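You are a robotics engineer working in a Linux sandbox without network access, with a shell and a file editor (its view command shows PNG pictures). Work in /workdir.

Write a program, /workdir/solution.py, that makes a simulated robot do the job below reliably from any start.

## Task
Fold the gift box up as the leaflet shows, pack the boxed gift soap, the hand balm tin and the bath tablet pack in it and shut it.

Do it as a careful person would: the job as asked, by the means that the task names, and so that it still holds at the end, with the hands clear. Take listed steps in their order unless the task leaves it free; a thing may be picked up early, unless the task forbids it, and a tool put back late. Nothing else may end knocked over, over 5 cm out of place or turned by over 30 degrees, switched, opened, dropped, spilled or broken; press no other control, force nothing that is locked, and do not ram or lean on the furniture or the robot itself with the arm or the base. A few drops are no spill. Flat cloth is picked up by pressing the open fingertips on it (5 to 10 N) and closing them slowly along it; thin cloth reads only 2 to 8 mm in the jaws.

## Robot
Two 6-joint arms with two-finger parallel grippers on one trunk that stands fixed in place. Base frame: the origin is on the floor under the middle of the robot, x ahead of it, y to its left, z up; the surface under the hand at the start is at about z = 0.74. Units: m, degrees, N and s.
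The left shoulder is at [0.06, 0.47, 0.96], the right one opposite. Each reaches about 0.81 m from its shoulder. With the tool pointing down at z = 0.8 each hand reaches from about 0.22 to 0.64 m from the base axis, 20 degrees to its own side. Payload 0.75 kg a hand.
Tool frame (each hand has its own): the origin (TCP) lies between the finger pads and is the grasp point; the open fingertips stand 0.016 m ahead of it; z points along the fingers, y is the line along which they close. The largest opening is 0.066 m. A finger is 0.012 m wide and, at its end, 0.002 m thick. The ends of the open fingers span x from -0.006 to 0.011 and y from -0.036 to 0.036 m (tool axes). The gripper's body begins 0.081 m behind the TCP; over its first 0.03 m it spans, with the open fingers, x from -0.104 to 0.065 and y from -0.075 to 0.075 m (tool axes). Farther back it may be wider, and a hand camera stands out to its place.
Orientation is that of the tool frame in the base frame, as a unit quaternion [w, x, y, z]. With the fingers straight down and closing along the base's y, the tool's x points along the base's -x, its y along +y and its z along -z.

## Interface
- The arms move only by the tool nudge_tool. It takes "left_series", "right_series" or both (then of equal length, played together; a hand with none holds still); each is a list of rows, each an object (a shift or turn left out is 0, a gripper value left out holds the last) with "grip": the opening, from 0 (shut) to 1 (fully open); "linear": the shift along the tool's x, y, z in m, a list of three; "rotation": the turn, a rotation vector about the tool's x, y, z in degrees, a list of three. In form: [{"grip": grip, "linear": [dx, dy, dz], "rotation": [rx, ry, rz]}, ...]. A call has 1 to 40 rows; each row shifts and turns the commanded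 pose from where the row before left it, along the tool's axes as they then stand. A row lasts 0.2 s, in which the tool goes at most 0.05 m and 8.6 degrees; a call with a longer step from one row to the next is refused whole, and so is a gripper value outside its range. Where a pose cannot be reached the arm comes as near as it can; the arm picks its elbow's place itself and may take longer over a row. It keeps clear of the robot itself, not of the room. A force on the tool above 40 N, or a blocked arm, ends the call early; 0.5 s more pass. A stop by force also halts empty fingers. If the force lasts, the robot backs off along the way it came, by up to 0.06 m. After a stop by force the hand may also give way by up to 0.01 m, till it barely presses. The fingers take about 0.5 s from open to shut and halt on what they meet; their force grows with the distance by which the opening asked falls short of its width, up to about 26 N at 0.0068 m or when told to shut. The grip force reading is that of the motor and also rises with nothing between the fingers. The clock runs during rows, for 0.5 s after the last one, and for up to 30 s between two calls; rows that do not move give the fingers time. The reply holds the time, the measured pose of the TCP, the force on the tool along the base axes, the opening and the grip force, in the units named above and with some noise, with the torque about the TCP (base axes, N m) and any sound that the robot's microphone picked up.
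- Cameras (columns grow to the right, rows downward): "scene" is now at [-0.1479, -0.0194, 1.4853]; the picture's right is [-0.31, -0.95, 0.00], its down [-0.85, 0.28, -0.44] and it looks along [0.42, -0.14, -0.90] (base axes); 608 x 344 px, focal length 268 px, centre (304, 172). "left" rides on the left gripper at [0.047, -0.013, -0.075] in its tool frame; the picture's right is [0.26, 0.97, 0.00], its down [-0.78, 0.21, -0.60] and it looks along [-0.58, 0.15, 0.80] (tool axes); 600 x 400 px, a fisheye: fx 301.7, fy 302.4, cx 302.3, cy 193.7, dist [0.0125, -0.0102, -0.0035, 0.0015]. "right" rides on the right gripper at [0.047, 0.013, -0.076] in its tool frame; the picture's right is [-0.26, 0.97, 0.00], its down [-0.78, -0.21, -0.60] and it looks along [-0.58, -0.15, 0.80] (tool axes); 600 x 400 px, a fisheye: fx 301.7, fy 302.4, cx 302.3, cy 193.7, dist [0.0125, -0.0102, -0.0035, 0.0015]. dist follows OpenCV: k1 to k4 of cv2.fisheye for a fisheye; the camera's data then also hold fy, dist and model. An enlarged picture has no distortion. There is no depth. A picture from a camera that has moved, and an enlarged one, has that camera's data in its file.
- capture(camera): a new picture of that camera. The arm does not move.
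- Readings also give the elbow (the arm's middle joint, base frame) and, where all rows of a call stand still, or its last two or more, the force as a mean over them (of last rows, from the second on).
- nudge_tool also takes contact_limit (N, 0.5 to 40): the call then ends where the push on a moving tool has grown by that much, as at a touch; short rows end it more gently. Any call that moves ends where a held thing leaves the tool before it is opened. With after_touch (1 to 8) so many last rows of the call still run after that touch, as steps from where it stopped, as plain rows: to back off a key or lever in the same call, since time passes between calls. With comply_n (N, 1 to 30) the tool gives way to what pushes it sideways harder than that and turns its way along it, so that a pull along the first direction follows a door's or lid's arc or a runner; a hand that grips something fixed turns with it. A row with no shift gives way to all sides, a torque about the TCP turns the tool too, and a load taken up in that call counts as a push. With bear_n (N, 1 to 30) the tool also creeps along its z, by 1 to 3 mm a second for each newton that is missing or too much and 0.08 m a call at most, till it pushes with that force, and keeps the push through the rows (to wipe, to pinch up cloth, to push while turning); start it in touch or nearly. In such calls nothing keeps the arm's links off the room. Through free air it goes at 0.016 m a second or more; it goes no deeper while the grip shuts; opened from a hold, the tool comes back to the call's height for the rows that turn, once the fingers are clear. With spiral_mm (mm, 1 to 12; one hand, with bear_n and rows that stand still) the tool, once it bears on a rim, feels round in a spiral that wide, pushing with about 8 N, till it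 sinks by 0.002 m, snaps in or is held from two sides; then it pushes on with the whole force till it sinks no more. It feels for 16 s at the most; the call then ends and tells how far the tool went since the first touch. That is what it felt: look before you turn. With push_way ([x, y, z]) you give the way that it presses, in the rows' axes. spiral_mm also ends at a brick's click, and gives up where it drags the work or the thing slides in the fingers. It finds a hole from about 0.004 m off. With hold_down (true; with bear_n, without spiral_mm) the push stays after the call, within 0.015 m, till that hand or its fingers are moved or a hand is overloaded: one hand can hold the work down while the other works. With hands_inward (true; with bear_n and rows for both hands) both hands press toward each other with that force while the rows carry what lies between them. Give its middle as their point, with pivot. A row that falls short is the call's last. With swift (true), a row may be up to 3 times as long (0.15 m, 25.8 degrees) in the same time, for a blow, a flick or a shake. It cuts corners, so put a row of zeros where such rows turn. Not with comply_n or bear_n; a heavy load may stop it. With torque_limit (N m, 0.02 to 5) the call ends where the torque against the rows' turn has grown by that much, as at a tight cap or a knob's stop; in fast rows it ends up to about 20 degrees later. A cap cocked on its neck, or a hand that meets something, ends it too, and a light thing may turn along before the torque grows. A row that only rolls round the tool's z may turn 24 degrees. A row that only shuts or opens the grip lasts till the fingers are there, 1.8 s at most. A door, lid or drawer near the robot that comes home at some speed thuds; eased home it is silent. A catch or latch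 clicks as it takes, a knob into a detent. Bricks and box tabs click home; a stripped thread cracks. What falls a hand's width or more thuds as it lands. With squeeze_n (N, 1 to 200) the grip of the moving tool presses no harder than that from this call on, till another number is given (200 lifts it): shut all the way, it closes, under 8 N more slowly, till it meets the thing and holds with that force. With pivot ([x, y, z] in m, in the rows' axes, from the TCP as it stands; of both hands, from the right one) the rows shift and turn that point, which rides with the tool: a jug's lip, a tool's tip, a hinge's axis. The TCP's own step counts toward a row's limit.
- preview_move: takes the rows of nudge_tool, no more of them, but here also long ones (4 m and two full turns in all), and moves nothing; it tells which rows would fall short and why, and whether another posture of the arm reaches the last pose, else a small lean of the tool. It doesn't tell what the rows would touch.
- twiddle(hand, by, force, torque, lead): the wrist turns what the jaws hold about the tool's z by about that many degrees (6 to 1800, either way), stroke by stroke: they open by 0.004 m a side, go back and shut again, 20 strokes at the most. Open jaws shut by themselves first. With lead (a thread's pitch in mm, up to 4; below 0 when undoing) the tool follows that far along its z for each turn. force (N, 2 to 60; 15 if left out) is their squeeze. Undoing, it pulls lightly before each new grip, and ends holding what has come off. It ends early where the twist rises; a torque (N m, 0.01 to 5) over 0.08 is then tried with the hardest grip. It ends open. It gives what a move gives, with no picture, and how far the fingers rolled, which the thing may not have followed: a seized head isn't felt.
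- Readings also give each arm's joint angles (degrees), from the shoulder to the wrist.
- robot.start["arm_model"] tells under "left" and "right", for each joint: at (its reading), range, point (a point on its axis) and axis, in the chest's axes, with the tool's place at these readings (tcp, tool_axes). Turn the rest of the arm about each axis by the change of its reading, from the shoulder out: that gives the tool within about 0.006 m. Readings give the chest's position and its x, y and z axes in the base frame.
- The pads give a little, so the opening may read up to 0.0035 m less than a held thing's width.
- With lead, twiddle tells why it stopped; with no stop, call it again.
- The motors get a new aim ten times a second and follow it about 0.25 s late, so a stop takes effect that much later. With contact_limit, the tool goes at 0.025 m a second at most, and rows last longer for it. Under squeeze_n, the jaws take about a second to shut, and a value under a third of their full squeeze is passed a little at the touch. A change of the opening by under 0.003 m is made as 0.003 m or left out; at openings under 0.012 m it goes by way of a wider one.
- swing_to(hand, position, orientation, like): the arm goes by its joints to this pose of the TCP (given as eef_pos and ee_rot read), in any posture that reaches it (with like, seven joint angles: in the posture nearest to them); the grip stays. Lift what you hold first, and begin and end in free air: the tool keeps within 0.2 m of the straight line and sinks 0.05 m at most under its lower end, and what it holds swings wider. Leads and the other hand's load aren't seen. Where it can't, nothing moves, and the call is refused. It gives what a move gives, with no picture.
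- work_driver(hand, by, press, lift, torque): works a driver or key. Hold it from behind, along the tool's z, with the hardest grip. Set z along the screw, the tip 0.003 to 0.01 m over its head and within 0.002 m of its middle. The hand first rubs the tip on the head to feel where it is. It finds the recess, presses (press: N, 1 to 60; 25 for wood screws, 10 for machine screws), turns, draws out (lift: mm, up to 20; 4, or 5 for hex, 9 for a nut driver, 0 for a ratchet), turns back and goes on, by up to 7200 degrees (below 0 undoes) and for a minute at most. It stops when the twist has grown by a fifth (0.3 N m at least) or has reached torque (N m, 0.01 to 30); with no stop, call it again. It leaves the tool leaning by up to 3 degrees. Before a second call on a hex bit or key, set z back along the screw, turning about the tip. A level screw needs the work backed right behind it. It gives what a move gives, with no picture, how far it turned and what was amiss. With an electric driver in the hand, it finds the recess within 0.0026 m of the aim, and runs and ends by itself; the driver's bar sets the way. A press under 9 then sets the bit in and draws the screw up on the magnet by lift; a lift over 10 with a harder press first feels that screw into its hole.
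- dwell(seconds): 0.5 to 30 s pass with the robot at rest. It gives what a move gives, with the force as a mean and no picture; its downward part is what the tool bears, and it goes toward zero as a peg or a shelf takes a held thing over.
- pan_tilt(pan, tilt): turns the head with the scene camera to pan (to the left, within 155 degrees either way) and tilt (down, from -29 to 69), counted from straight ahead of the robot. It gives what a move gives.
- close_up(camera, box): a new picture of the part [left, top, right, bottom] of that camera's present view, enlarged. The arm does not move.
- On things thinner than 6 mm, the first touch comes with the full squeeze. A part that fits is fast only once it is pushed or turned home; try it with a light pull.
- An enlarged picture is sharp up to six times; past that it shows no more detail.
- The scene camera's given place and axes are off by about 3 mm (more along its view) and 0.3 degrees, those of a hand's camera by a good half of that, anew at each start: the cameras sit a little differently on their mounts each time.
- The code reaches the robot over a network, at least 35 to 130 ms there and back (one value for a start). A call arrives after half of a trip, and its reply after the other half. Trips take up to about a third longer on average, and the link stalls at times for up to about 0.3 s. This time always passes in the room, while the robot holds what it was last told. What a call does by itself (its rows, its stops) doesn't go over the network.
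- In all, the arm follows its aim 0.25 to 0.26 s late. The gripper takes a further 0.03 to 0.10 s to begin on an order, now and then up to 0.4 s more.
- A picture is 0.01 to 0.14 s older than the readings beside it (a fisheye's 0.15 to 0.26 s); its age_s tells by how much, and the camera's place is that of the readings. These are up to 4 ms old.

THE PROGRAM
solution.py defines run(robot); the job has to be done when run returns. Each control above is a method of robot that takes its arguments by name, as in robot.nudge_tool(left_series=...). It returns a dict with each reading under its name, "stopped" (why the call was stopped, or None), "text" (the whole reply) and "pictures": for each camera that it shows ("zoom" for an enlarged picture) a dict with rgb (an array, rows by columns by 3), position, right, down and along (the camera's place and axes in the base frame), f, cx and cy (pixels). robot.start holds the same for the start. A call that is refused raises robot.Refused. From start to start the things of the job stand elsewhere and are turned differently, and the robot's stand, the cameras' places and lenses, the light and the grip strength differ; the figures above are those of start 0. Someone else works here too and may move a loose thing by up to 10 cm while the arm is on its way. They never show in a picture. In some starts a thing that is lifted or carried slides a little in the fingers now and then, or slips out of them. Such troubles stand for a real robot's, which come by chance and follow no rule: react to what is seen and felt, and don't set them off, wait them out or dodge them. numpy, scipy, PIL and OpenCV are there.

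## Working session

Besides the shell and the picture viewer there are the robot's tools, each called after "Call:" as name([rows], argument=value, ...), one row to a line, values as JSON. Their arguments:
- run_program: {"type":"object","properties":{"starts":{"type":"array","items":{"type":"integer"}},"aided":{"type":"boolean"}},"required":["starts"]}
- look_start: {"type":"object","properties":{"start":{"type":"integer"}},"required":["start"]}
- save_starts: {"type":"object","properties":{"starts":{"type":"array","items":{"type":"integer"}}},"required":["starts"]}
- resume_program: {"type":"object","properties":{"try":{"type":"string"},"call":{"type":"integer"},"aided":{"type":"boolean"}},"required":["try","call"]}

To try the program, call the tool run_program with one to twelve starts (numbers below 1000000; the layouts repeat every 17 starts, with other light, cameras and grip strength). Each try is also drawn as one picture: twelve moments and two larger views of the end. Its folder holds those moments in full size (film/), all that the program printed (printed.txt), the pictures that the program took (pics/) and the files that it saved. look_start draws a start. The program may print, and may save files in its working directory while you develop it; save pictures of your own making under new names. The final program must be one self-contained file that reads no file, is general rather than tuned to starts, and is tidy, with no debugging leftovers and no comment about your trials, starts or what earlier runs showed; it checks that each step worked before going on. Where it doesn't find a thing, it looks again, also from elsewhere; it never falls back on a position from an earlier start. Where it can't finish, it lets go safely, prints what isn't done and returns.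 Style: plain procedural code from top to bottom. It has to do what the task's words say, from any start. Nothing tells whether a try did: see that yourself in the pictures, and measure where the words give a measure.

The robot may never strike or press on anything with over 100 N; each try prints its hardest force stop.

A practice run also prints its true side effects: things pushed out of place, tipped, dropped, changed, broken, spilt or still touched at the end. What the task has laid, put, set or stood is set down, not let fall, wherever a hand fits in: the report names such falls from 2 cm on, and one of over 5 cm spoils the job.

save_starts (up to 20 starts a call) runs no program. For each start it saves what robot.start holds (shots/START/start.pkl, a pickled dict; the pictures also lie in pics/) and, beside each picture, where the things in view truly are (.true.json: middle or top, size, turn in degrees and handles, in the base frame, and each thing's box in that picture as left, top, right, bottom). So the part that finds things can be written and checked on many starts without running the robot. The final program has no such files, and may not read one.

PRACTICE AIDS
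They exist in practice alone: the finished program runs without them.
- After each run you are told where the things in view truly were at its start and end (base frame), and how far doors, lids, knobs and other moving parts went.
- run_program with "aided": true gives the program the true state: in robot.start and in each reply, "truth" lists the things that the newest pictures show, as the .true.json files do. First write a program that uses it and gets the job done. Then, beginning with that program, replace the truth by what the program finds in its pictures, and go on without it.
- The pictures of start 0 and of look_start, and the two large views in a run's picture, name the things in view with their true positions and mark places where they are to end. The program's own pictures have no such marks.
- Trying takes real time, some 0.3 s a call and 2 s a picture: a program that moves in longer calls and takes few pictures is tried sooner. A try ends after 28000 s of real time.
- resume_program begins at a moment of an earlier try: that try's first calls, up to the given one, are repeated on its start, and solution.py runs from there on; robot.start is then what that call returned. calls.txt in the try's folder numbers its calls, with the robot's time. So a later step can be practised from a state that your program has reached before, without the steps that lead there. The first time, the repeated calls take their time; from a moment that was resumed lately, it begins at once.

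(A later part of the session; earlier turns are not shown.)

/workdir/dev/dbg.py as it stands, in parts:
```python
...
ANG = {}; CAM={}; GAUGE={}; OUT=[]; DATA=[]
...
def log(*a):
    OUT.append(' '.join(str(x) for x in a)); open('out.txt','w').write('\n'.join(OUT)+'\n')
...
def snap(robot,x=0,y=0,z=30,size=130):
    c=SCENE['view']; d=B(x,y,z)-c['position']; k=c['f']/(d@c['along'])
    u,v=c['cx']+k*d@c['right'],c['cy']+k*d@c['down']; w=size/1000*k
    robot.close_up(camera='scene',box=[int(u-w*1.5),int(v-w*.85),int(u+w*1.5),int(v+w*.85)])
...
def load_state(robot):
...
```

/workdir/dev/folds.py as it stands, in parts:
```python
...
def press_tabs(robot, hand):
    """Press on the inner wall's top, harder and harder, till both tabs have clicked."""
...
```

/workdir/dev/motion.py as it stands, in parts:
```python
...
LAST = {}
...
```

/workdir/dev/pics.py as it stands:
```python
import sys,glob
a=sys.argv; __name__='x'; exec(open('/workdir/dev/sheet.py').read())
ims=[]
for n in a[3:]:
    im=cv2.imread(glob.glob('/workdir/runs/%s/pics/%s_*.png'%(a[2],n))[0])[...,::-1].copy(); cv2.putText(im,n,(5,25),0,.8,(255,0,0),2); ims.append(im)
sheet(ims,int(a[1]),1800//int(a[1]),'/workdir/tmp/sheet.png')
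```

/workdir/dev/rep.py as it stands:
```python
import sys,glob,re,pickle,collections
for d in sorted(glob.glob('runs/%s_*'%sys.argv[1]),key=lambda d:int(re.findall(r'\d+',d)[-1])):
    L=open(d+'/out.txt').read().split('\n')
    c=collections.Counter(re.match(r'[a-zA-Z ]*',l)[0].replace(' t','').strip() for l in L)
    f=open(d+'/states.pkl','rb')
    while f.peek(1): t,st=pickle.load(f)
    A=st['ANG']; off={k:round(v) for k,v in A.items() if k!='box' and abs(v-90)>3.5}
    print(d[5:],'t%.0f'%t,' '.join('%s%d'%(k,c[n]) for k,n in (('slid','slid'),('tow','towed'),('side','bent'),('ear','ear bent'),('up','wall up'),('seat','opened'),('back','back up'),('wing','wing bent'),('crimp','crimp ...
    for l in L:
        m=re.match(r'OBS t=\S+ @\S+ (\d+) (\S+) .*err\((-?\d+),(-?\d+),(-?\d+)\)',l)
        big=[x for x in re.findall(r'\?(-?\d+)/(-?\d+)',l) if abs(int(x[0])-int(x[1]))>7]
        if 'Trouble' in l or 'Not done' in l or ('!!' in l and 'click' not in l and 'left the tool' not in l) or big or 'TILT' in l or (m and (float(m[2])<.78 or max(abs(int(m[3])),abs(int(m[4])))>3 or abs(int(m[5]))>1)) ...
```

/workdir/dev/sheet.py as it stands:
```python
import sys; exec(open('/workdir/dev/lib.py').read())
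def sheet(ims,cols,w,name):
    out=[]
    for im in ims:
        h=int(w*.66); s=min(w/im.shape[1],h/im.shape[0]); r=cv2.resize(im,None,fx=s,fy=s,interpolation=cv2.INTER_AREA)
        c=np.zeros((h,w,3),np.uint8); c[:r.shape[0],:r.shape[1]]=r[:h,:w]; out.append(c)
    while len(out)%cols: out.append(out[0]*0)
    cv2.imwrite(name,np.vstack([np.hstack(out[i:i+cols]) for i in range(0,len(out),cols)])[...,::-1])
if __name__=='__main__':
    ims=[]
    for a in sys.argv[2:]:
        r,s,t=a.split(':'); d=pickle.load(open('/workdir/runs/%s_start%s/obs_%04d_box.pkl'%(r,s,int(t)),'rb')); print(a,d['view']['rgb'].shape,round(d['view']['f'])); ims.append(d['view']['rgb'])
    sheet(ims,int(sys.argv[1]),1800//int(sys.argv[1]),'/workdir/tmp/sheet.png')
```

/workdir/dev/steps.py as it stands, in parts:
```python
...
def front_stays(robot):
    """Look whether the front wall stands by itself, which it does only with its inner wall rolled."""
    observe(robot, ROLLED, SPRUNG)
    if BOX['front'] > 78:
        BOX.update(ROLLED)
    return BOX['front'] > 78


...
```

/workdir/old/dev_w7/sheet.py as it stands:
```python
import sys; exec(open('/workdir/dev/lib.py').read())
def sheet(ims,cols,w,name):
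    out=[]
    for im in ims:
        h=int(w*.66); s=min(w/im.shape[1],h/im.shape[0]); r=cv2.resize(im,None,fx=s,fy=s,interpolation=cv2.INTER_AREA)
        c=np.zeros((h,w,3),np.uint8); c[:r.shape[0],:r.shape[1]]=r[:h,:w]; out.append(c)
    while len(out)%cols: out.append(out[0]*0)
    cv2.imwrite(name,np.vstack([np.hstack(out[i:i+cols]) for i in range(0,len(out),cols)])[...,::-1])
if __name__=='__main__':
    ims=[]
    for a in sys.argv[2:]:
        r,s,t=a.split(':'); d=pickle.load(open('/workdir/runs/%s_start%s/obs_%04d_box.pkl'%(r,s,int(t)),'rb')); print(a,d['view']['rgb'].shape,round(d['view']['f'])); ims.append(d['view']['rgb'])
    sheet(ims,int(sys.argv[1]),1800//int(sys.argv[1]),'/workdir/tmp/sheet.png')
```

Call:
run_program(starts=[112,108], aided=true)

```text
start 112: the program ran to its end; ended at 1088 s after 608 calls; force stops 0; side effects: none; picture: runs/073_start112/film.png
truly, at the start (base frame, m): gift box middle [0.414, 0.246, 0.741], turned 1.0 degrees; boxed gift soap middle [0.27, -0.099, 0.751], turned 109.0 degrees; gift box inside top [0.414, 0.248, 0.743], turned 1.0 degrees; hand balm tin middle [0.509, -0.038, 0.75], turned -21.0 degrees; bath tablet pack middle [0.425, -0.127, 0.75], turned 17.0 degrees; gift box front wall middle [0.415, 0.138, 0.741], turned to -0.0 degrees (shut 90.0, open 0.0); gift box left side middle [0.301, 0.244, 0.741], turned to -0.0 degrees (shut 90.0, open 0.0); gift box wall top middle [0.416, 0.108, 0.741], turned to -0.0 degrees (shut 90.0, open 0.0); gift box left front ear middle [0.302, 0.137, 0.741], turned to -0.0 degrees (shut 90.0, open 0.0); gift box back wall middle [0.412, 0.354, 0.741], turned to -0.0 degrees (shut 90.0, open 0.0); gift box right side middle [0.527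, 0.247, 0.741], turned to -0.0 degrees (shut 90.0, open 0.0); gift box inner wall middle [0.416, 0.078, 0.741], turned to -0.0 degrees (shut 90.0, open 0.0); gift box right front ear middle [0.528, 0.14, 0.741], turned to -0.0 degrees (shut 90.0, open 0.0); gift box left back ear middle [0.299, 0.352, 0.741], turned to 0.0 degrees (shut 90.0, open 0.0); gift box right back ear middle [0.525, 0.355, 0.741], turned to 0.0 degrees (shut 90.0, open 0.0); leaflet middle [0.694, 0.2, 0.873], turned -96.0 degrees
truly, at the end (base frame, m): gift box middle [0.333, -0.03, 0.741], turned -9.0 degrees; boxed gift soap middle [0.362, -0.012, 0.754], turned 173.0 degrees; gift box inside top [0.334, -0.029, 0.743], turned -9.0 degrees; hand balm tin middle [0.298, 0.0, 0.753], turned -30.0 degrees; bath tablet pack middle [0.308, -0.056, 0.753], turned -8.0 degrees; gift box wall top middle [0.322, -0.108, 0.795], turned to 89.3 degrees (shut 90.0, open 0.0); gift box front wall middle [0.321, -0.111, 0.768], turned to 89.5 degrees (shut 90.0, open 0.0); gift box right front ear middle [0.379, -0.116, 0.768], turned to 89.6 degrees (shut 90.0, open 0.0); gift box inner wall middle [0.322, -0.104, 0.768], turned to 89.9 degrees (shut 90.0, open 0.0); gift box lid flap middle [0.323, -0.1, 0.771], turned to 86.7 degrees (shut 90.0, open 0.0); gift box left front ear middle [0.265, -0.1, 0.768], turned to 89.6 degrees (shut 90.0, open 0.0)
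truly, parts that move: gift box front wall turns from 90 (shut) to 0 (open) degrees: -0 at the start, -0 to 90.5 on the way, 89.5 at the end; gift box left side turns from 90 (shut) to 0 (open) degrees: -0 at the start, -0 to 154.4 on the way, 89.9 at the end; gift box wall top turns from 90 (shut) to 0 (open) degrees: -0 at the start, -0 to 96.7 on the way, 89.3 at the end; gift box left front ear turns from 90 (shut) to 0 (open) degrees: -0 at the start, -57.4 to 148.1 on the way, 89.6 at the end; gift box back wall turns from 90 (shut) to 0 (open) degrees: -0 at the start, -0.9 to 90.5 on the way, 89.3 at the end; gift box right side turns from 90 (shut) to 0 (open) degrees: -0 at the start, -0 to 158 on the way, 89.6 at the end; gift box inner wall turns from 90 (shut) to 0 (open) degrees: -0 at the start, -0 to 109.5 on the way, 89.9 at the end; gift box right front ear turns from 90 (shut) to 0 (open) degrees: -0 at the start, -69 to 143.6 on the way, 89.6 at the end

start 108: the program ran to its end; ended at 1096 s after 629 calls; force stops 0; side effects: none; picture: runs/073_start108/film.png
truly, at the start (base frame, m): gift box middle [0.37, 0.148, 0.741], turned -17.0 degrees; boxed gift soap middle [0.508, -0.176, 0.751], turned 136.0 degrees; gift box inside top [0.371, 0.15, 0.743], turned -17.0 degrees; hand balm tin middle [0.544, 0.026, 0.75], turned 80.0 degrees; bath tablet pack middle [0.398, -0.21, 0.75], turned 55.0 degrees; gift box inner wall middle [0.321, -0.012, 0.741], turned to -0.0 degrees (shut 90.0, open 0.0); gift box wall top middle [0.33, 0.016, 0.741], turned to -0.0 degrees (shut 90.0, open 0.0); gift box left side middle [0.262, 0.181, 0.741], turned to -0.0 degrees (shut 90.0, open 0.0); gift box front wall middle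 [0.339, 0.045, 0.741], turned to -0.0 degrees (shut 90.0, open 0.0); gift box left front ear middle [0.231, 0.078, 0.741], turned to -0.0 degrees (shut 90.0, open 0.0); gift box right front ear middle [0.447, 0.012, 0.741], turned to -0.0 degrees (shut 90.0, open 0.0); gift box back wall middle [0.402, 0.252, 0.741], turned to -0.0 degrees (shut 90.0, open 0.0); gift box right side middle [0.479, 0.115, 0.741], turned to -0.0 degrees (shut 90.0, open 0.0); gift box left back ear middle [0.294, 0.284, 0.741], turned to 0.0 degrees (shut 90.0, open 0.0); gift box right back ear middle [0.51, 0.218, 0.741], turned to 0.0 degrees (shut 90.0, open 0.0); gift box lid middle [0.432, 0.35, 0.741], turned to 0.0 degrees (shut 90.0, open 0.0)
truly, at the end (base frame, m): gift box middle [0.331, -0.022, 0.741], turned -8.0 degrees; boxed gift soap middle [0.361, -0.001, 0.754], turned 170.0 degrees; gift box inside top [0.331, -0.02, 0.743], turned -8.0 degrees; hand balm tin middle [0.291, 0.009, 0.753], turned -94.0 degrees; bath tablet pack middle [0.348, -0.059, 0.753], turned -8.0 degrees; gift box wall top middle [0.319, -0.1, 0.794], turned to 91.7 degrees (shut 90.0, open 0.0); gift box front wall middle [0.319, -0.103, 0.768], turned to 89.5 degrees (shut 90.0, open 0.0); gift box right front ear middle [0.376, -0.108, 0.768], turned to 89.6 degrees (shut 90.0, open 0.0); gift box inner wall middle [0.32, -0.096, 0.768], turned to 87.5 degrees (shut 90.0, open 0.0); gift box lid flap middle [0.32, -0.092, 0.766], turned to 86.7 degrees (shut 90.0, open 0.0)
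truly, parts that move: gift box inner wall turns from 90 (shut) to 0 (open) degrees: -0 at the start, -0 to 110.1 on the way, 87.5 at the end; gift box wall top turns from 90 (shut) to 0 (open) degrees: -0 at the start, -0 to 97.2 on the way, 91.7 at the end; gift box left side turns from 90 (shut) to 0 (open) degrees: -0 at the start, -0 to 155.8 on the way, 89.6 at the end; gift box front wall turns from 90 (shut) to 0 (open) degrees: -0 at the start, -0 to 90.5 on the way, 89.5 at the end; gift box left front ear turns from 90 (shut) to 0 (open) degrees: -0 at the start, -62 to 150.2 on the way, 89.6 at the end; gift box right front ear turns from 90 (shut) to 0 (open) degrees: -0 at the start, -66.1 to 146.2 on the way, 89.6 at the end; gift box back wall turns from 90 (shut) to 0 (open) degrees: -0 at the start, -1.2 to 90.5 on the way, 89.3 at the end; gift box right side turns from 90 (shut) to 0 (open) degrees: -0 at the start, -0 to 157.1 on the way, 89.8 at the end
```

```bash
cd /workdir && python3 dev/rep.py 073; dev/lg 073 108 'pack tablets' 'pushed' | cut -c1-200;  dev/lg 073 112 'folding the front' 'raising the back' | cut -c1-230; echo; for r in runs/06[34]_* runs/07[03]_*; do echo -n "${r:5} "; grep -A12 '^opened' $r/out.txt | grep -E '^opened|^pressed' | sed 's/t=[0-9.]* //; s/box=[^ ]* y[^ ]* t[0-9]* //' | tr '\n' '|' | cut -c1-200; echo; done | grep -v '^$'
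```

```text
073_start108 t1096 slid6 tow3 side2 ear4 up1 seat1 back1 wing2 crimp2 flap1 grip7 shut1 {'right lid wing': 96, 'left lid wing': 97}
073_start112 t1088 slid8 tow2 side2 ear4 up1 seat1 back1 wing2 crimp2 flap1 grip6 shut1 {'right lid wing': 96, 'left lid wing': 95}
     OBS t=1088.0 @(335,-26,-8) 241 0.83 D:88 P:73 moved(-1,-5,0) | err(2,1,1) P?73/87 
pack tablets 22 (0, 0, 0) 996 
SIGHT tablets 0.68 (1,-2) dyaw 0
gripped 1010 r(91,-216,4) e(-1,-2,-2) f(-1,-2,4) o35 
OBS 1011 @(334,-19,-8) 315 0.96  moved(0,0,0) | err(-1,-1,0) 
down 1019 r(-17,-27,10) e(0,1,2) f(1,0,3) o35 
OBS 1024 @(335,-18,-8) 311 0.95  moved(1,1,0) | err(-1,-1,0) 
pack tablets -0 (180, -20, 0) 1024 
OBS 1024 @(335,-18,-8) 311 0.95  moved(0,0,0) | err(-1,-1,0) 
drag tablets right [ 39. -10.   0.] 22 1024 
dragged 1034 r(-13,-29,22) e(3,-3,-3) f(-6,-6,4) o26 box=332,-17,1 y-8
OBS 1037 @(334,-18,-8) 314 0.95  moved(-1,0,0) | err(-1,-1,0) 
==== shutting the lid 1037.6
OBS 1044 @(334,-18,-8) 309 0.95  moved(0,0,0) | err(-1,-1,0) 
pushed 1057 l(1,-17,141) e(1,0,1) f(-7,10,0) o50 r(1,-78,56) e(1,2,1) f(0,-1,12) o50 D=50
==== folding the front wall 614.2
OBS 626 @(397,74,-1) 317 1.00  moved(0,0,0) | err(1,0,1) 
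nipped -0.1 634 r(-45,-163,5) e(1,1,1) f(-2,-10,7) o66 
rolled 636 r(-52,-161,10) e(2,0,0) f(-9,-15,3) o66 T=1 F=2
wall up 640 r(-55,-39,103) e(1,0,2) f(-5,-13,1) o66 R=88 I=6 T=7 lf=90 rf=90 L=89 F=90
OBS 646 @(397,75,-1) 300 1.00 F:43 R:89 L:90 moved(0,1,0) | err(1,1,1) T=1 I=1
pushed 654 r(-41,-107,78) e(-1,2,1) f(-4,-9,1) o50 I=3 T=4 R=87 lf=89 F=88 rf=89
rolled 659 r(-40,-73,26) e(1,3,5) f(3,10,-1) o20 T=96 I=64 F=89 R=90
squeezed 663 r(-39,-78,14) e(2,5,5) f(4,10,-2) o8 I=110 F=90 T=71
  !! heard: click, click
drawn 668 r(-43,-79,6) e(-2,4,-3) f(2,9,7) o9 box=396,70,1 y-1 I=100 T=80
opened 670 r(-42,-76,5) e(-1,-2,-4) f(-6,-12,2) o34 I=99
OBS 674 @(397,73,-1) 229 0.98 lf:92 moved(0,-1,0) | err(1,0,0) 
pressed 16 687 r(-30,-77,56) e(0,-1,0) f(1,0,19) o20 T=90 I=89
OBS 692 @(397,73,-1) 227 0.98 lf:92 moved(0,0,0) | err(1,0,0) 
==== raising the back wall 692.0

063_start19 opened r(-41,-77,6) e(0,-2,-3) f(-4,-9,2) o34 I=103 T=76|opened r(-40,-76,6) e(0,-2,-3) f(-4,-9,3) o35 I=99|opened r(-42,-76,6) e(-1,-2,-3) f(-5,-7,3) o35 |opened r(-41,-75,6) e(0,-1,-3) f(-4,-8,1) o3
063_start21 opened r(-41,-77,5) e(-1,-3,-4) f(-6,-12,3) o33 I=104 T=75|opened r(-42,-77,5) e(-2,-2,-4) f(-3,-6,1) o34 I=99|opened r(-43,-78,5) e(-2,-3,-4) f(-6,-13,2) o34 |opened r(-43,-76,4) e(-2,-2,-5) f(-4,-12
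063_start22 opened r(-41,-76,6) e(-1,-1,-3) f(-5,-9,3) o34 I=103 T=76|opened r(-42,-76,6) e(-1,-2,-3) f(-4,-8,2) o34 I=99|opened r(-42,-75,6) e(-1,-1,-3) f(-5,-8,2) o34 box=387,38,1 y-2 t0|opened r(-42,-76,7) e(-
063_start24 opened r(-42,-76,5) e(-1,-2,-4) f(-5,-9,3) o34 I=99|opened r(-41,-78,5) e(0,-3,-4) f(-6,-10,2) o34 I=98|opened r(-42,-76,5) e(-1,-1,-4) f(-6,-9,2) o34 box=382,40,1 y2 t0|opened r(-41,-76,6) e(0,-1,-3)
063_start29 opened r(-42,-75,5) e(-2,0,-4) f(-6,-8,2) o34 I=101 F=90 T=78|opened r(-42,-76,5) e(-1,-2,-4) f(-4,-9,2) o34 I=99 F=90|opened r(-41,-75,6) e(0,-1,-3) f(-4,-8,2) o34 I=98|opened r(-43,-75,5) e(-2,-1,-4
063_start31 opened r(-40,-77,6) e(0,-3,-3) f(-6,-11,2) o34 I=99|opened r(-41,-78,5) e(0,-3,-4) f(-6,-13,2) o34 I=98|opened r(-43,-77,4) e(-2,-2,-5) f(-5,-10,2) o34 |opened r(-42,-77,6) e(-1,-3,-3) f(-7,-12,2) o34
064_start34 opened r(-42,-76,5) e(-2,-2,-4) f(-6,-10,2) o34 I=104 T=75|pressed 16 r(-30,-76,57) e(0,-1,1) f(-3,-5,18) o19 T=90 I=90|
064_start35 opened r(-42,-76,5) e(-2,-1,-4) f(-7,-12,3) o34 I=99|pressed 16 r(-30,-77,56) e(0,-1,0) f(-4,-4,17) o20 T=90 I=90|
064_start36 opened r(-40,-77,5) e(0,-2,-4) f(-6,-10,2) o34 I=99|pressed 16 r(-31,-76,55) e(-1,0,-1) f(4,4,19) o20 T=91 I=88|
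064_start37 opened r(-42,-77,4) e(-1,-3,-5) f(-6,-11,2) o34 I=99|pressed 16 r(-30,-75,55) e(0,0,-1) f(3,6,16) o20 T=89 I=90|
064_start38 opened r(-42,-78,7) e(-1,-3,-2) f(-6,-12,2) o34 I=99|pressed 16 r(-31,-76,55) e(-1,-1,-1) f(-2,-1,18) o20 T=90 I=89|
064_start39 opened r(-42,-75,5) e(-2,0,-4) f(-4,-8,3) o34 I=99|pressed 16 r(-31,-75,56) e(-1,0,0) f(-2,-4,18) o20 T=90 I=89|
064_start40 opened r(-41,-76,6) e(0,-1,-3) f(-5,-8,1) o34 I=99|pressed 16 r(-30,-79,54) e(0,-4,-2) f(1,5,17) o20 T=90 I=89|
064_start41 opened r(-40,-76,5) e(1,-1,-4) f(-5,-8,1) o34 I=98|pressed 16 r(-30,-76,56) e(0,-1,0) f(-5,-4,20) o20 T=93 I=86|
064_start42 opened r(-42,-78,6) e(-1,-3,-3) f(-6,-10,2) o34 I=99|pressed 16 r(-30,-77,54) e(0,-1,-2) f(-5,-5,19) o20 T=93 I=86|
064_start43 opened r(-40,-75,5) e(1,-1,-4) f(-7,-12,3) o34 I=99|pressed 16 r(-29,-77,54) e(1,-1,-2) f(-2,-2,17) o20 T=90 I=89|
064_start44 
064_start45 opened r(-41,-76,5) e(-1,-2,-4) f(-7,-11,3) o34 I=104 T=75|pressed 16 r(-30,-75,53) e(0,0,-3) f(2,4,18) o19 T=88 I=91|
070_start46 opened r(-43,-75,7) e(-2,-1,-2) f(-6,-10,3) o34 I=103 T=76|pressed 16 r(-30,-77,54) e(0,-1,-2) f(-1,-2,18) o19 T=90 I=89|
070_start47 opened r(-41,-76,6) e(-1,-2,-3) f(-4,-9,2) o34 I=99|pressed 16 r(-31,-76,54) e(-1,0,-2) f(0,2,18) o20 T=90 I=90|
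070_start48 opened r(-41,-78,6) e(0,-4,-3) f(-7,-12,2) o34 I=98|pressed 16 r(-29,-76,56) e(1,-1,0) f(2,0,16) o20 T=90 I=89|
070_start49 opened r(-41,-75,5) e(0,0,-4) f(-4,-10,3) o34 I=99|pressed 16 r(-30,-77,55) e(0,-2,-1) f(-1,0,17) o20 T=90 I=90|
070_start50 opened r(-42,-77,7) e(-1,-3,-2) f(-7,-13,2) o34 I=98|pressed 16 r(-32,-75,57) e(-2,0,1) f(0,-3,17) o20 T=89 I=90|
070_start56 opened r(-40,-77,7) e(0,-3,-2) f(-4,-8,2) o34 I=98|pressed 16 r(-31,-76,57) e(-1,0,1) f(-1,-3,21) o20 T=91 I=88|
070_start59 opened r(-43,-76,4) e(-2,-1,-5) f(-6,-10,2) o34 I=103 T=76|pressed 16 r(-32,-75,55) e(-2,0,-1) f(5,6,17) o20 T=90 I=89|
070_start61 opened r(-43,-76,5) e(-2,-2,-4) f(-6,-12,2) o34 I=103 T=76|pressed 16 r(-32,-74,56) e(-2,1,0) f(4,5,19) o19 T=90 I=89|
073_start108 opened r(-43,-77,5) e(-2,-2,-4) f(-6,-10,3) o34 I=103 T=76|pressed 16 r(-31,-74,52) e(-1,2,-4) f(3,4,16) o20 T=89 I=90|
073_start112 opened r(-42,-76,5) e(-1,-2,-4) f(-6,-12,2) o34 I=99|pressed 16 r(-30,-77,56) e(0,-1,0) f(1,0,19) o20 T=90 I=89|
```

```bash
cd /workdir && grep GIFTS runs/073_start108/out.txt | tail -4; for r in runs/064_* runs/07[03]_*; do grep GIFTS $r/out.txt | tail -1; done; cat > dev/x_t.py <<'E'
def run(robot):
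    load_state(robot); ANG.clear()
    front_stays(robot); log(ANG, [ (t['name'],t.get('now')) for t in LAST['truth']])
    snap(robot,-45,-75,25,50); snap(robot,45,-75,25,50)
    press_tabs(robot,'right')
    front_stays(robot); log(ANG)
    snap(robot,-45,-75,25,50); snap(robot,45,-75,25,50)
E
./mk x_t run=073_start112 t=674.5
```

```text
GIFTS soapIN(25,24)170 e(-1,-1) tin(289,-327)0 e(-3,1) tablets(391,-246)55 e(-2,1)
GIFTS soapIN(26,24)172 e(0,-1) tinIN(-43,24)0 e(0,-1) tablets(391,-246)55 e(-2,1)
GIFTS soapIN(26,25)170 e(-1,-1) tinIN(-44,24)0 e(0,-1) tabletsIN(-55,-26)3 e(-35,6)
GIFTS soapIN(26,25)170 e(-1,-1) tinIN(-44,24)0 e(-1,-1) tabletsIN(21,-33)173 e(-1,1)
GIFTS soapIN(28,25)170 e(-1,1) tinIN(-44,23)0 e(0,0) tabletsIN(-22,-29)173 e(-2,1)
GIFTS soapIN(26,20)172 e(0,0) tinIN(-39,24)0 e(1,-1) tabletsIN(-24,-27)173 e(0,0)
GIFTS soapIN(24,23)170 e(1,1) tinIN(-42,24)0 e(2,0) tabletsIN(-18,-30)171 e(1,1)
GIFTS soapIN(25,25)170 e(1,0) tinIN(-40,24)0 e(1,-1) tabletsIN(-21,-27)173 e(1,0)
GIFTS soapIN(27,21)170 e(-1,0) tinIN(-35,25)0 e(0,0) tabletsIN(-21,-30)171 e(0,0)
GIFTS soapIN(26,23)172 e(1,1) tinIN(-43,23)0 e(1,-1) tabletsIN(-22,-28)171 e(0,0)
GIFTS soapIN(29,21)172 e(0,0) tinIN(-42,26)0 e(0,0) tabletsIN(-23,-27)173 e(-1,1)
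GIFTS soapIN(23,23)172 e(0,0) tinIN(-42,23)0 e(1,0) tabletsIN(-23,-31)171 e(0,0)
GIFTS soapIN(25,25)174 e(-1,0) tinIN(-40,25)0 e(-1,1) tabletsIN(-21,-27)171 e(0,1)
GIFTS soapIN(28,22)172 e(1,0) tinIN(-37,26)0 e(0,-1) tabletsIN(-23,-28)173 e(0,0)
GIFTS soap(221,-56)115 e(3,-2) tin(511,-33)0 e(2,1) tablets(430,-248)17 e(2,1)
GIFTS soapIN(25,22)170 e(-1,0) tinIN(-36,21)0 e(0,0) tabletsIN(-20,-30)172 e(-1,1)
GIFTS soapIN(24,22)170 e(0,-1) tinIN(-43,25)0 e(-1,0) tabletsIN(-22,-29)171 e(-1,0)
GIFTS soapIN(25,24)170 e(-1,0) tinIN(-42,25)0 e(-1,0) tabletsIN(-24,-28)171 e(-1,1)
GIFTS soapIN(25,21)172 e(1,0) tinIN(-40,25)0 e(2,-1) tabletsIN(-26,-26)173 e(1,0)
GIFTS soapIN(26,21)170 e(0,-1) tinIN(-41,25)0 e(0,-1) tabletsIN(-21,-26)173 e(0,0)
GIFTS soapIN(25,23)172 e(0,0) tinIN(-39,28)0 e(0,0) tabletsIN(-18,-30)172 e(-1,0)
GIFTS soapIN(22,25)167 e(1,0) tinIN(-47,25)0 e(2,-1) tabletsIN(-22,-25)172 e(1,1)
GIFTS soapIN(26,21)171 e(-1,1) tinIN(-41,26)0 e(0,0) tabletsIN(-23,-27)173 e(-1,1)
GIFTS soapIN(26,21)170 e(1,0) tinIN(-41,22)0 e(0,-1) tabletsIN(-18,-30)171 e(0,1)
GIFTS soapIN(26,25)170 e(-1,-1) tinIN(-44,24)0 e(-1,-1) tabletsIN(21,-33)173 e(-1,1)
GIFTS soapIN(25,22)173 e(1,0) tinIN(-40,24)0 e(1,0) tabletsIN(-23,-28)173 e(0,0)
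run:2115 < <module>:123 KeyError('truth')
DRY FAILED
resume 073_start112 call [('386', 's')] 674.8
```

Call:
resume_program(try="072_start112", call=384, aided=true)

```text
start 112: the program ran to its end; ended at 692 s after 19 calls; force stops 0; side effects: gift is still touched; picture: runs/074_start112/film.png
truly, at the start (base frame, m): gift box middle [0.414, 0.246, 0.741], turned 1.0 degrees; boxed gift soap middle [0.27, -0.099, 0.751], turned 109.0 degrees; gift box inside top [0.414, 0.248, 0.743], turned 1.0 degrees; hand balm tin middle [0.509, -0.038, 0.75], turned -21.0 degrees; bath tablet pack middle [0.425, -0.127, 0.75], turned 17.0 degrees; gift box front wall middle [0.415, 0.138, 0.741], turned to -0.0 degrees (shut 90.0, open 0.0); gift box left side middle [0.301, 0.244, 0.741], turned to -0.0 degrees (shut 90.0, open 0.0); gift box wall top middle [0.416, 0.108, 0.741], turned to -0.0 degrees (shut 90.0, open 0.0); gift box left front ear middle [0.302, 0.137, 0.741], turned to -0.0 degrees (shut 90.0, open 0.0); gift box back wall middle [0.412, 0.354, 0.741], turned to -0.0 degrees (shut 90.0, open 0.0); gift box right side middle [0.527, 0.247, 0.741], turned to -0.0 degrees (shut 90.0, open 0.0); gift box inner wall middle [0.416, 0.078, 0.741], turned to -0.0 degrees (shut 90.0, open 0.0); gift box right front ear middle [0.528, 0.14, 0.741], turned to -0.0 degrees (shut 90.0, open 0.0); gift box left back ear middle [0.299, 0.352, 0.741], turned to 0.0 degrees (shut 90.0, open 0.0); gift box right back ear middle [0.525, 0.355, 0.741], turned to 0.0 degrees (shut 90.0, open 0.0); leaflet middle [0.694, 0.2, 0.873], turned -96.0 degrees
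truly, at the end (base frame, m): gift box middle [0.379, 0.032, 0.741], turned -3.0 degrees; boxed gift soap middle [0.287, -0.314, 0.751], turned 109.0 degrees; gift box inside top [0.379, 0.034, 0.743], turned -3.0 degrees; hand balm tin middle [0.487, -0.314, 0.75], turned -21.0 degrees; bath tablet pack middle [0.391, -0.234, 0.75], turned 15.0 degrees; gift box right side middle [0.465, 0.027, 0.768], turned to 90.3 degrees (shut 90.0, open 0.0); gift box right back ear middle [0.441, 0.11, 0.768], turned to 83.7 degrees (shut 90.0, open 0.0); gift box back wall middle [0.385, 0.141, 0.741], turned to 0.0 degrees (shut 90.0, open 0.0); gift box inner wall middle [0.374, -0.042, 0.771], turned to 107.8 degrees (shut 90.0, open 0.0); gift box left back ear middle [0.326, 0.116, 0.768], turned to 85.2 degrees (shut 90.0, open 0.0); gift box right front ear middle [0.431, -0.049, 0.768], turned to 89.6 degrees (shut 90.0, open 0.0); gift box front wall middle [0.374, -0.049, 0.768], turned to 89.7 degrees (shut 90.0, open 0.0); gift box wall top middle [0.374, -0.046, 0.796], turned to 69.7 degrees (shut 90.0, open 0.0); gift box left side middle [0.293, 0.038, 0.768], turned to 90.0 degrees (shut 90.0, open 0.0); gift box left front ear middle [0.317, -0.042, 0.768], turned to 89.6 degrees (shut 90.0, open 0.0); gift box lid middle [0.391, 0.243, 0.741], turned to -0.0 degrees (shut 90.0, open 0.0)
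truly, parts that move: gift box front wall turns from 90 (shut) to 0 (open) degrees: -0 at the start, -0 to 90.3 on the way, 89.7 at the end; gift box left side turns from 90 (shut) to 0 (open) degrees: -0 at the start, -0 to 153 on the way, 90 at the end; gift box wall top turns from 90 (shut) to 0 (open) degrees: -0 at the start, -0 to 96.6 on the way, 69.7 at the end; gift box left front ear turns from 90 (shut) to 0 (open) degrees: -0 at the start, -52.6 to 148.3 on the way, 89.6 at the end; gift box back wall turns from 90 (shut) to 0 (open) degrees: -0 at the start, -0.7 to -0 on the way, 0 at the end; gift box right side turns from 90 (shut) to 0 (open) degrees: -0 at the start, -0 to 158 on the way, 90.3 at the end; gift box inner wall turns from 90 (shut) to 0 (open) degrees: -0 at the start, -0 to 109.8 on the way, 107.8 at the end; gift box right front ear turns from 90 (shut) to 0 (open) degrees: -0 at the start, -69 to 140.8 on the way, 89.6 at the end
```

```bash
cd /workdir && cut -c1-700 runs/074_start112/out.txt; ls runs/074_start112/pics | grep png | tail -7; python3 dev/pics.py 2 074_start112 $(ls runs/074_start112/pics | grep zoom.png | tail -5 | sed '3d' | cut -d_ -f1)
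```

```text
  !! 4.86 times; it has an f, cx and cy of its own
OBS t=663.6 @(380,36,-3) 234 0.93  moved(-17,-39,-2) | err(1,1,0) I=109 T=70
OBS t=663.6 @(380,36,-3) 233 0.94  moved(0,0,0) | err(1,1,0) 
{'box': ([0.379, 0.032, 0.741], -3.0, 0), 'right side': 90.3, 'right back ear': 83.7, 'inner wall': 108.6, 'left back ear': 85.2, 'right front ear': 89.6, 'front wall': 89.8, 'wall top': 69.6, 'left side': 90.0, 'left front ear': 89.6} [('gift box', None), ('boxed gift soap', None), ('gift box inside', None), ('hand balm tin', None), ('bath tablet pack', None), ('gift box right side', 90.3), ('gift box right back ear', 83.7), ('gift box back wall', 0.0), ('gift box inner wall', 108.6), ('gift box left back ear', 85.2), ('gift box right front ear', 89.6), ('gift box front wall', 89.8), ('gift box wall top', 69.6), ('gift box left side', 90.0), ('gift box left front ear', 89.6), ('gift box lid
pressed 16 t=678.6 r(-31,-77,58) e(-1,-1,2) f(-2,-4,23) o20 
pressed 20 t=680.0 r(-31,-77,58) e(-1,-1,2) f(0,1,25) o20 
pressed 24 t=681.5 r(-31,-77,58) e(-1,-1,2) f(-2,-2,32) o20 
pressed 28 t=682.9 r(-31,-77,58) e(-1,-1,2) f(-2,-2,34) o20 
pressed 32 t=684.4 r(-31,-77,58) e(-1,-1,2) f(0,-1,36) o20 
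OBS t=689.5 @(380,36,-3) 232 0.94  moved(0,0,0) | err(1,1,0) 
{'box': ([0.379, 0.032, 0.741], -3.0, 0), 'right side': 90.3, 'right back ear': 83.7, 'inner wall': 108.6, 'left back ear': 85.2, 'right front ear': 89.6, 'front wall': 89.8, 'wall top': 69.6, 'left side': 90.0, 'left front ear': 89.6}
435_zoom.png
436_zoom.png
437_zoom.png
438_zoom.png
452_zoom.png
453_zoom.png
454_zoom.png
```

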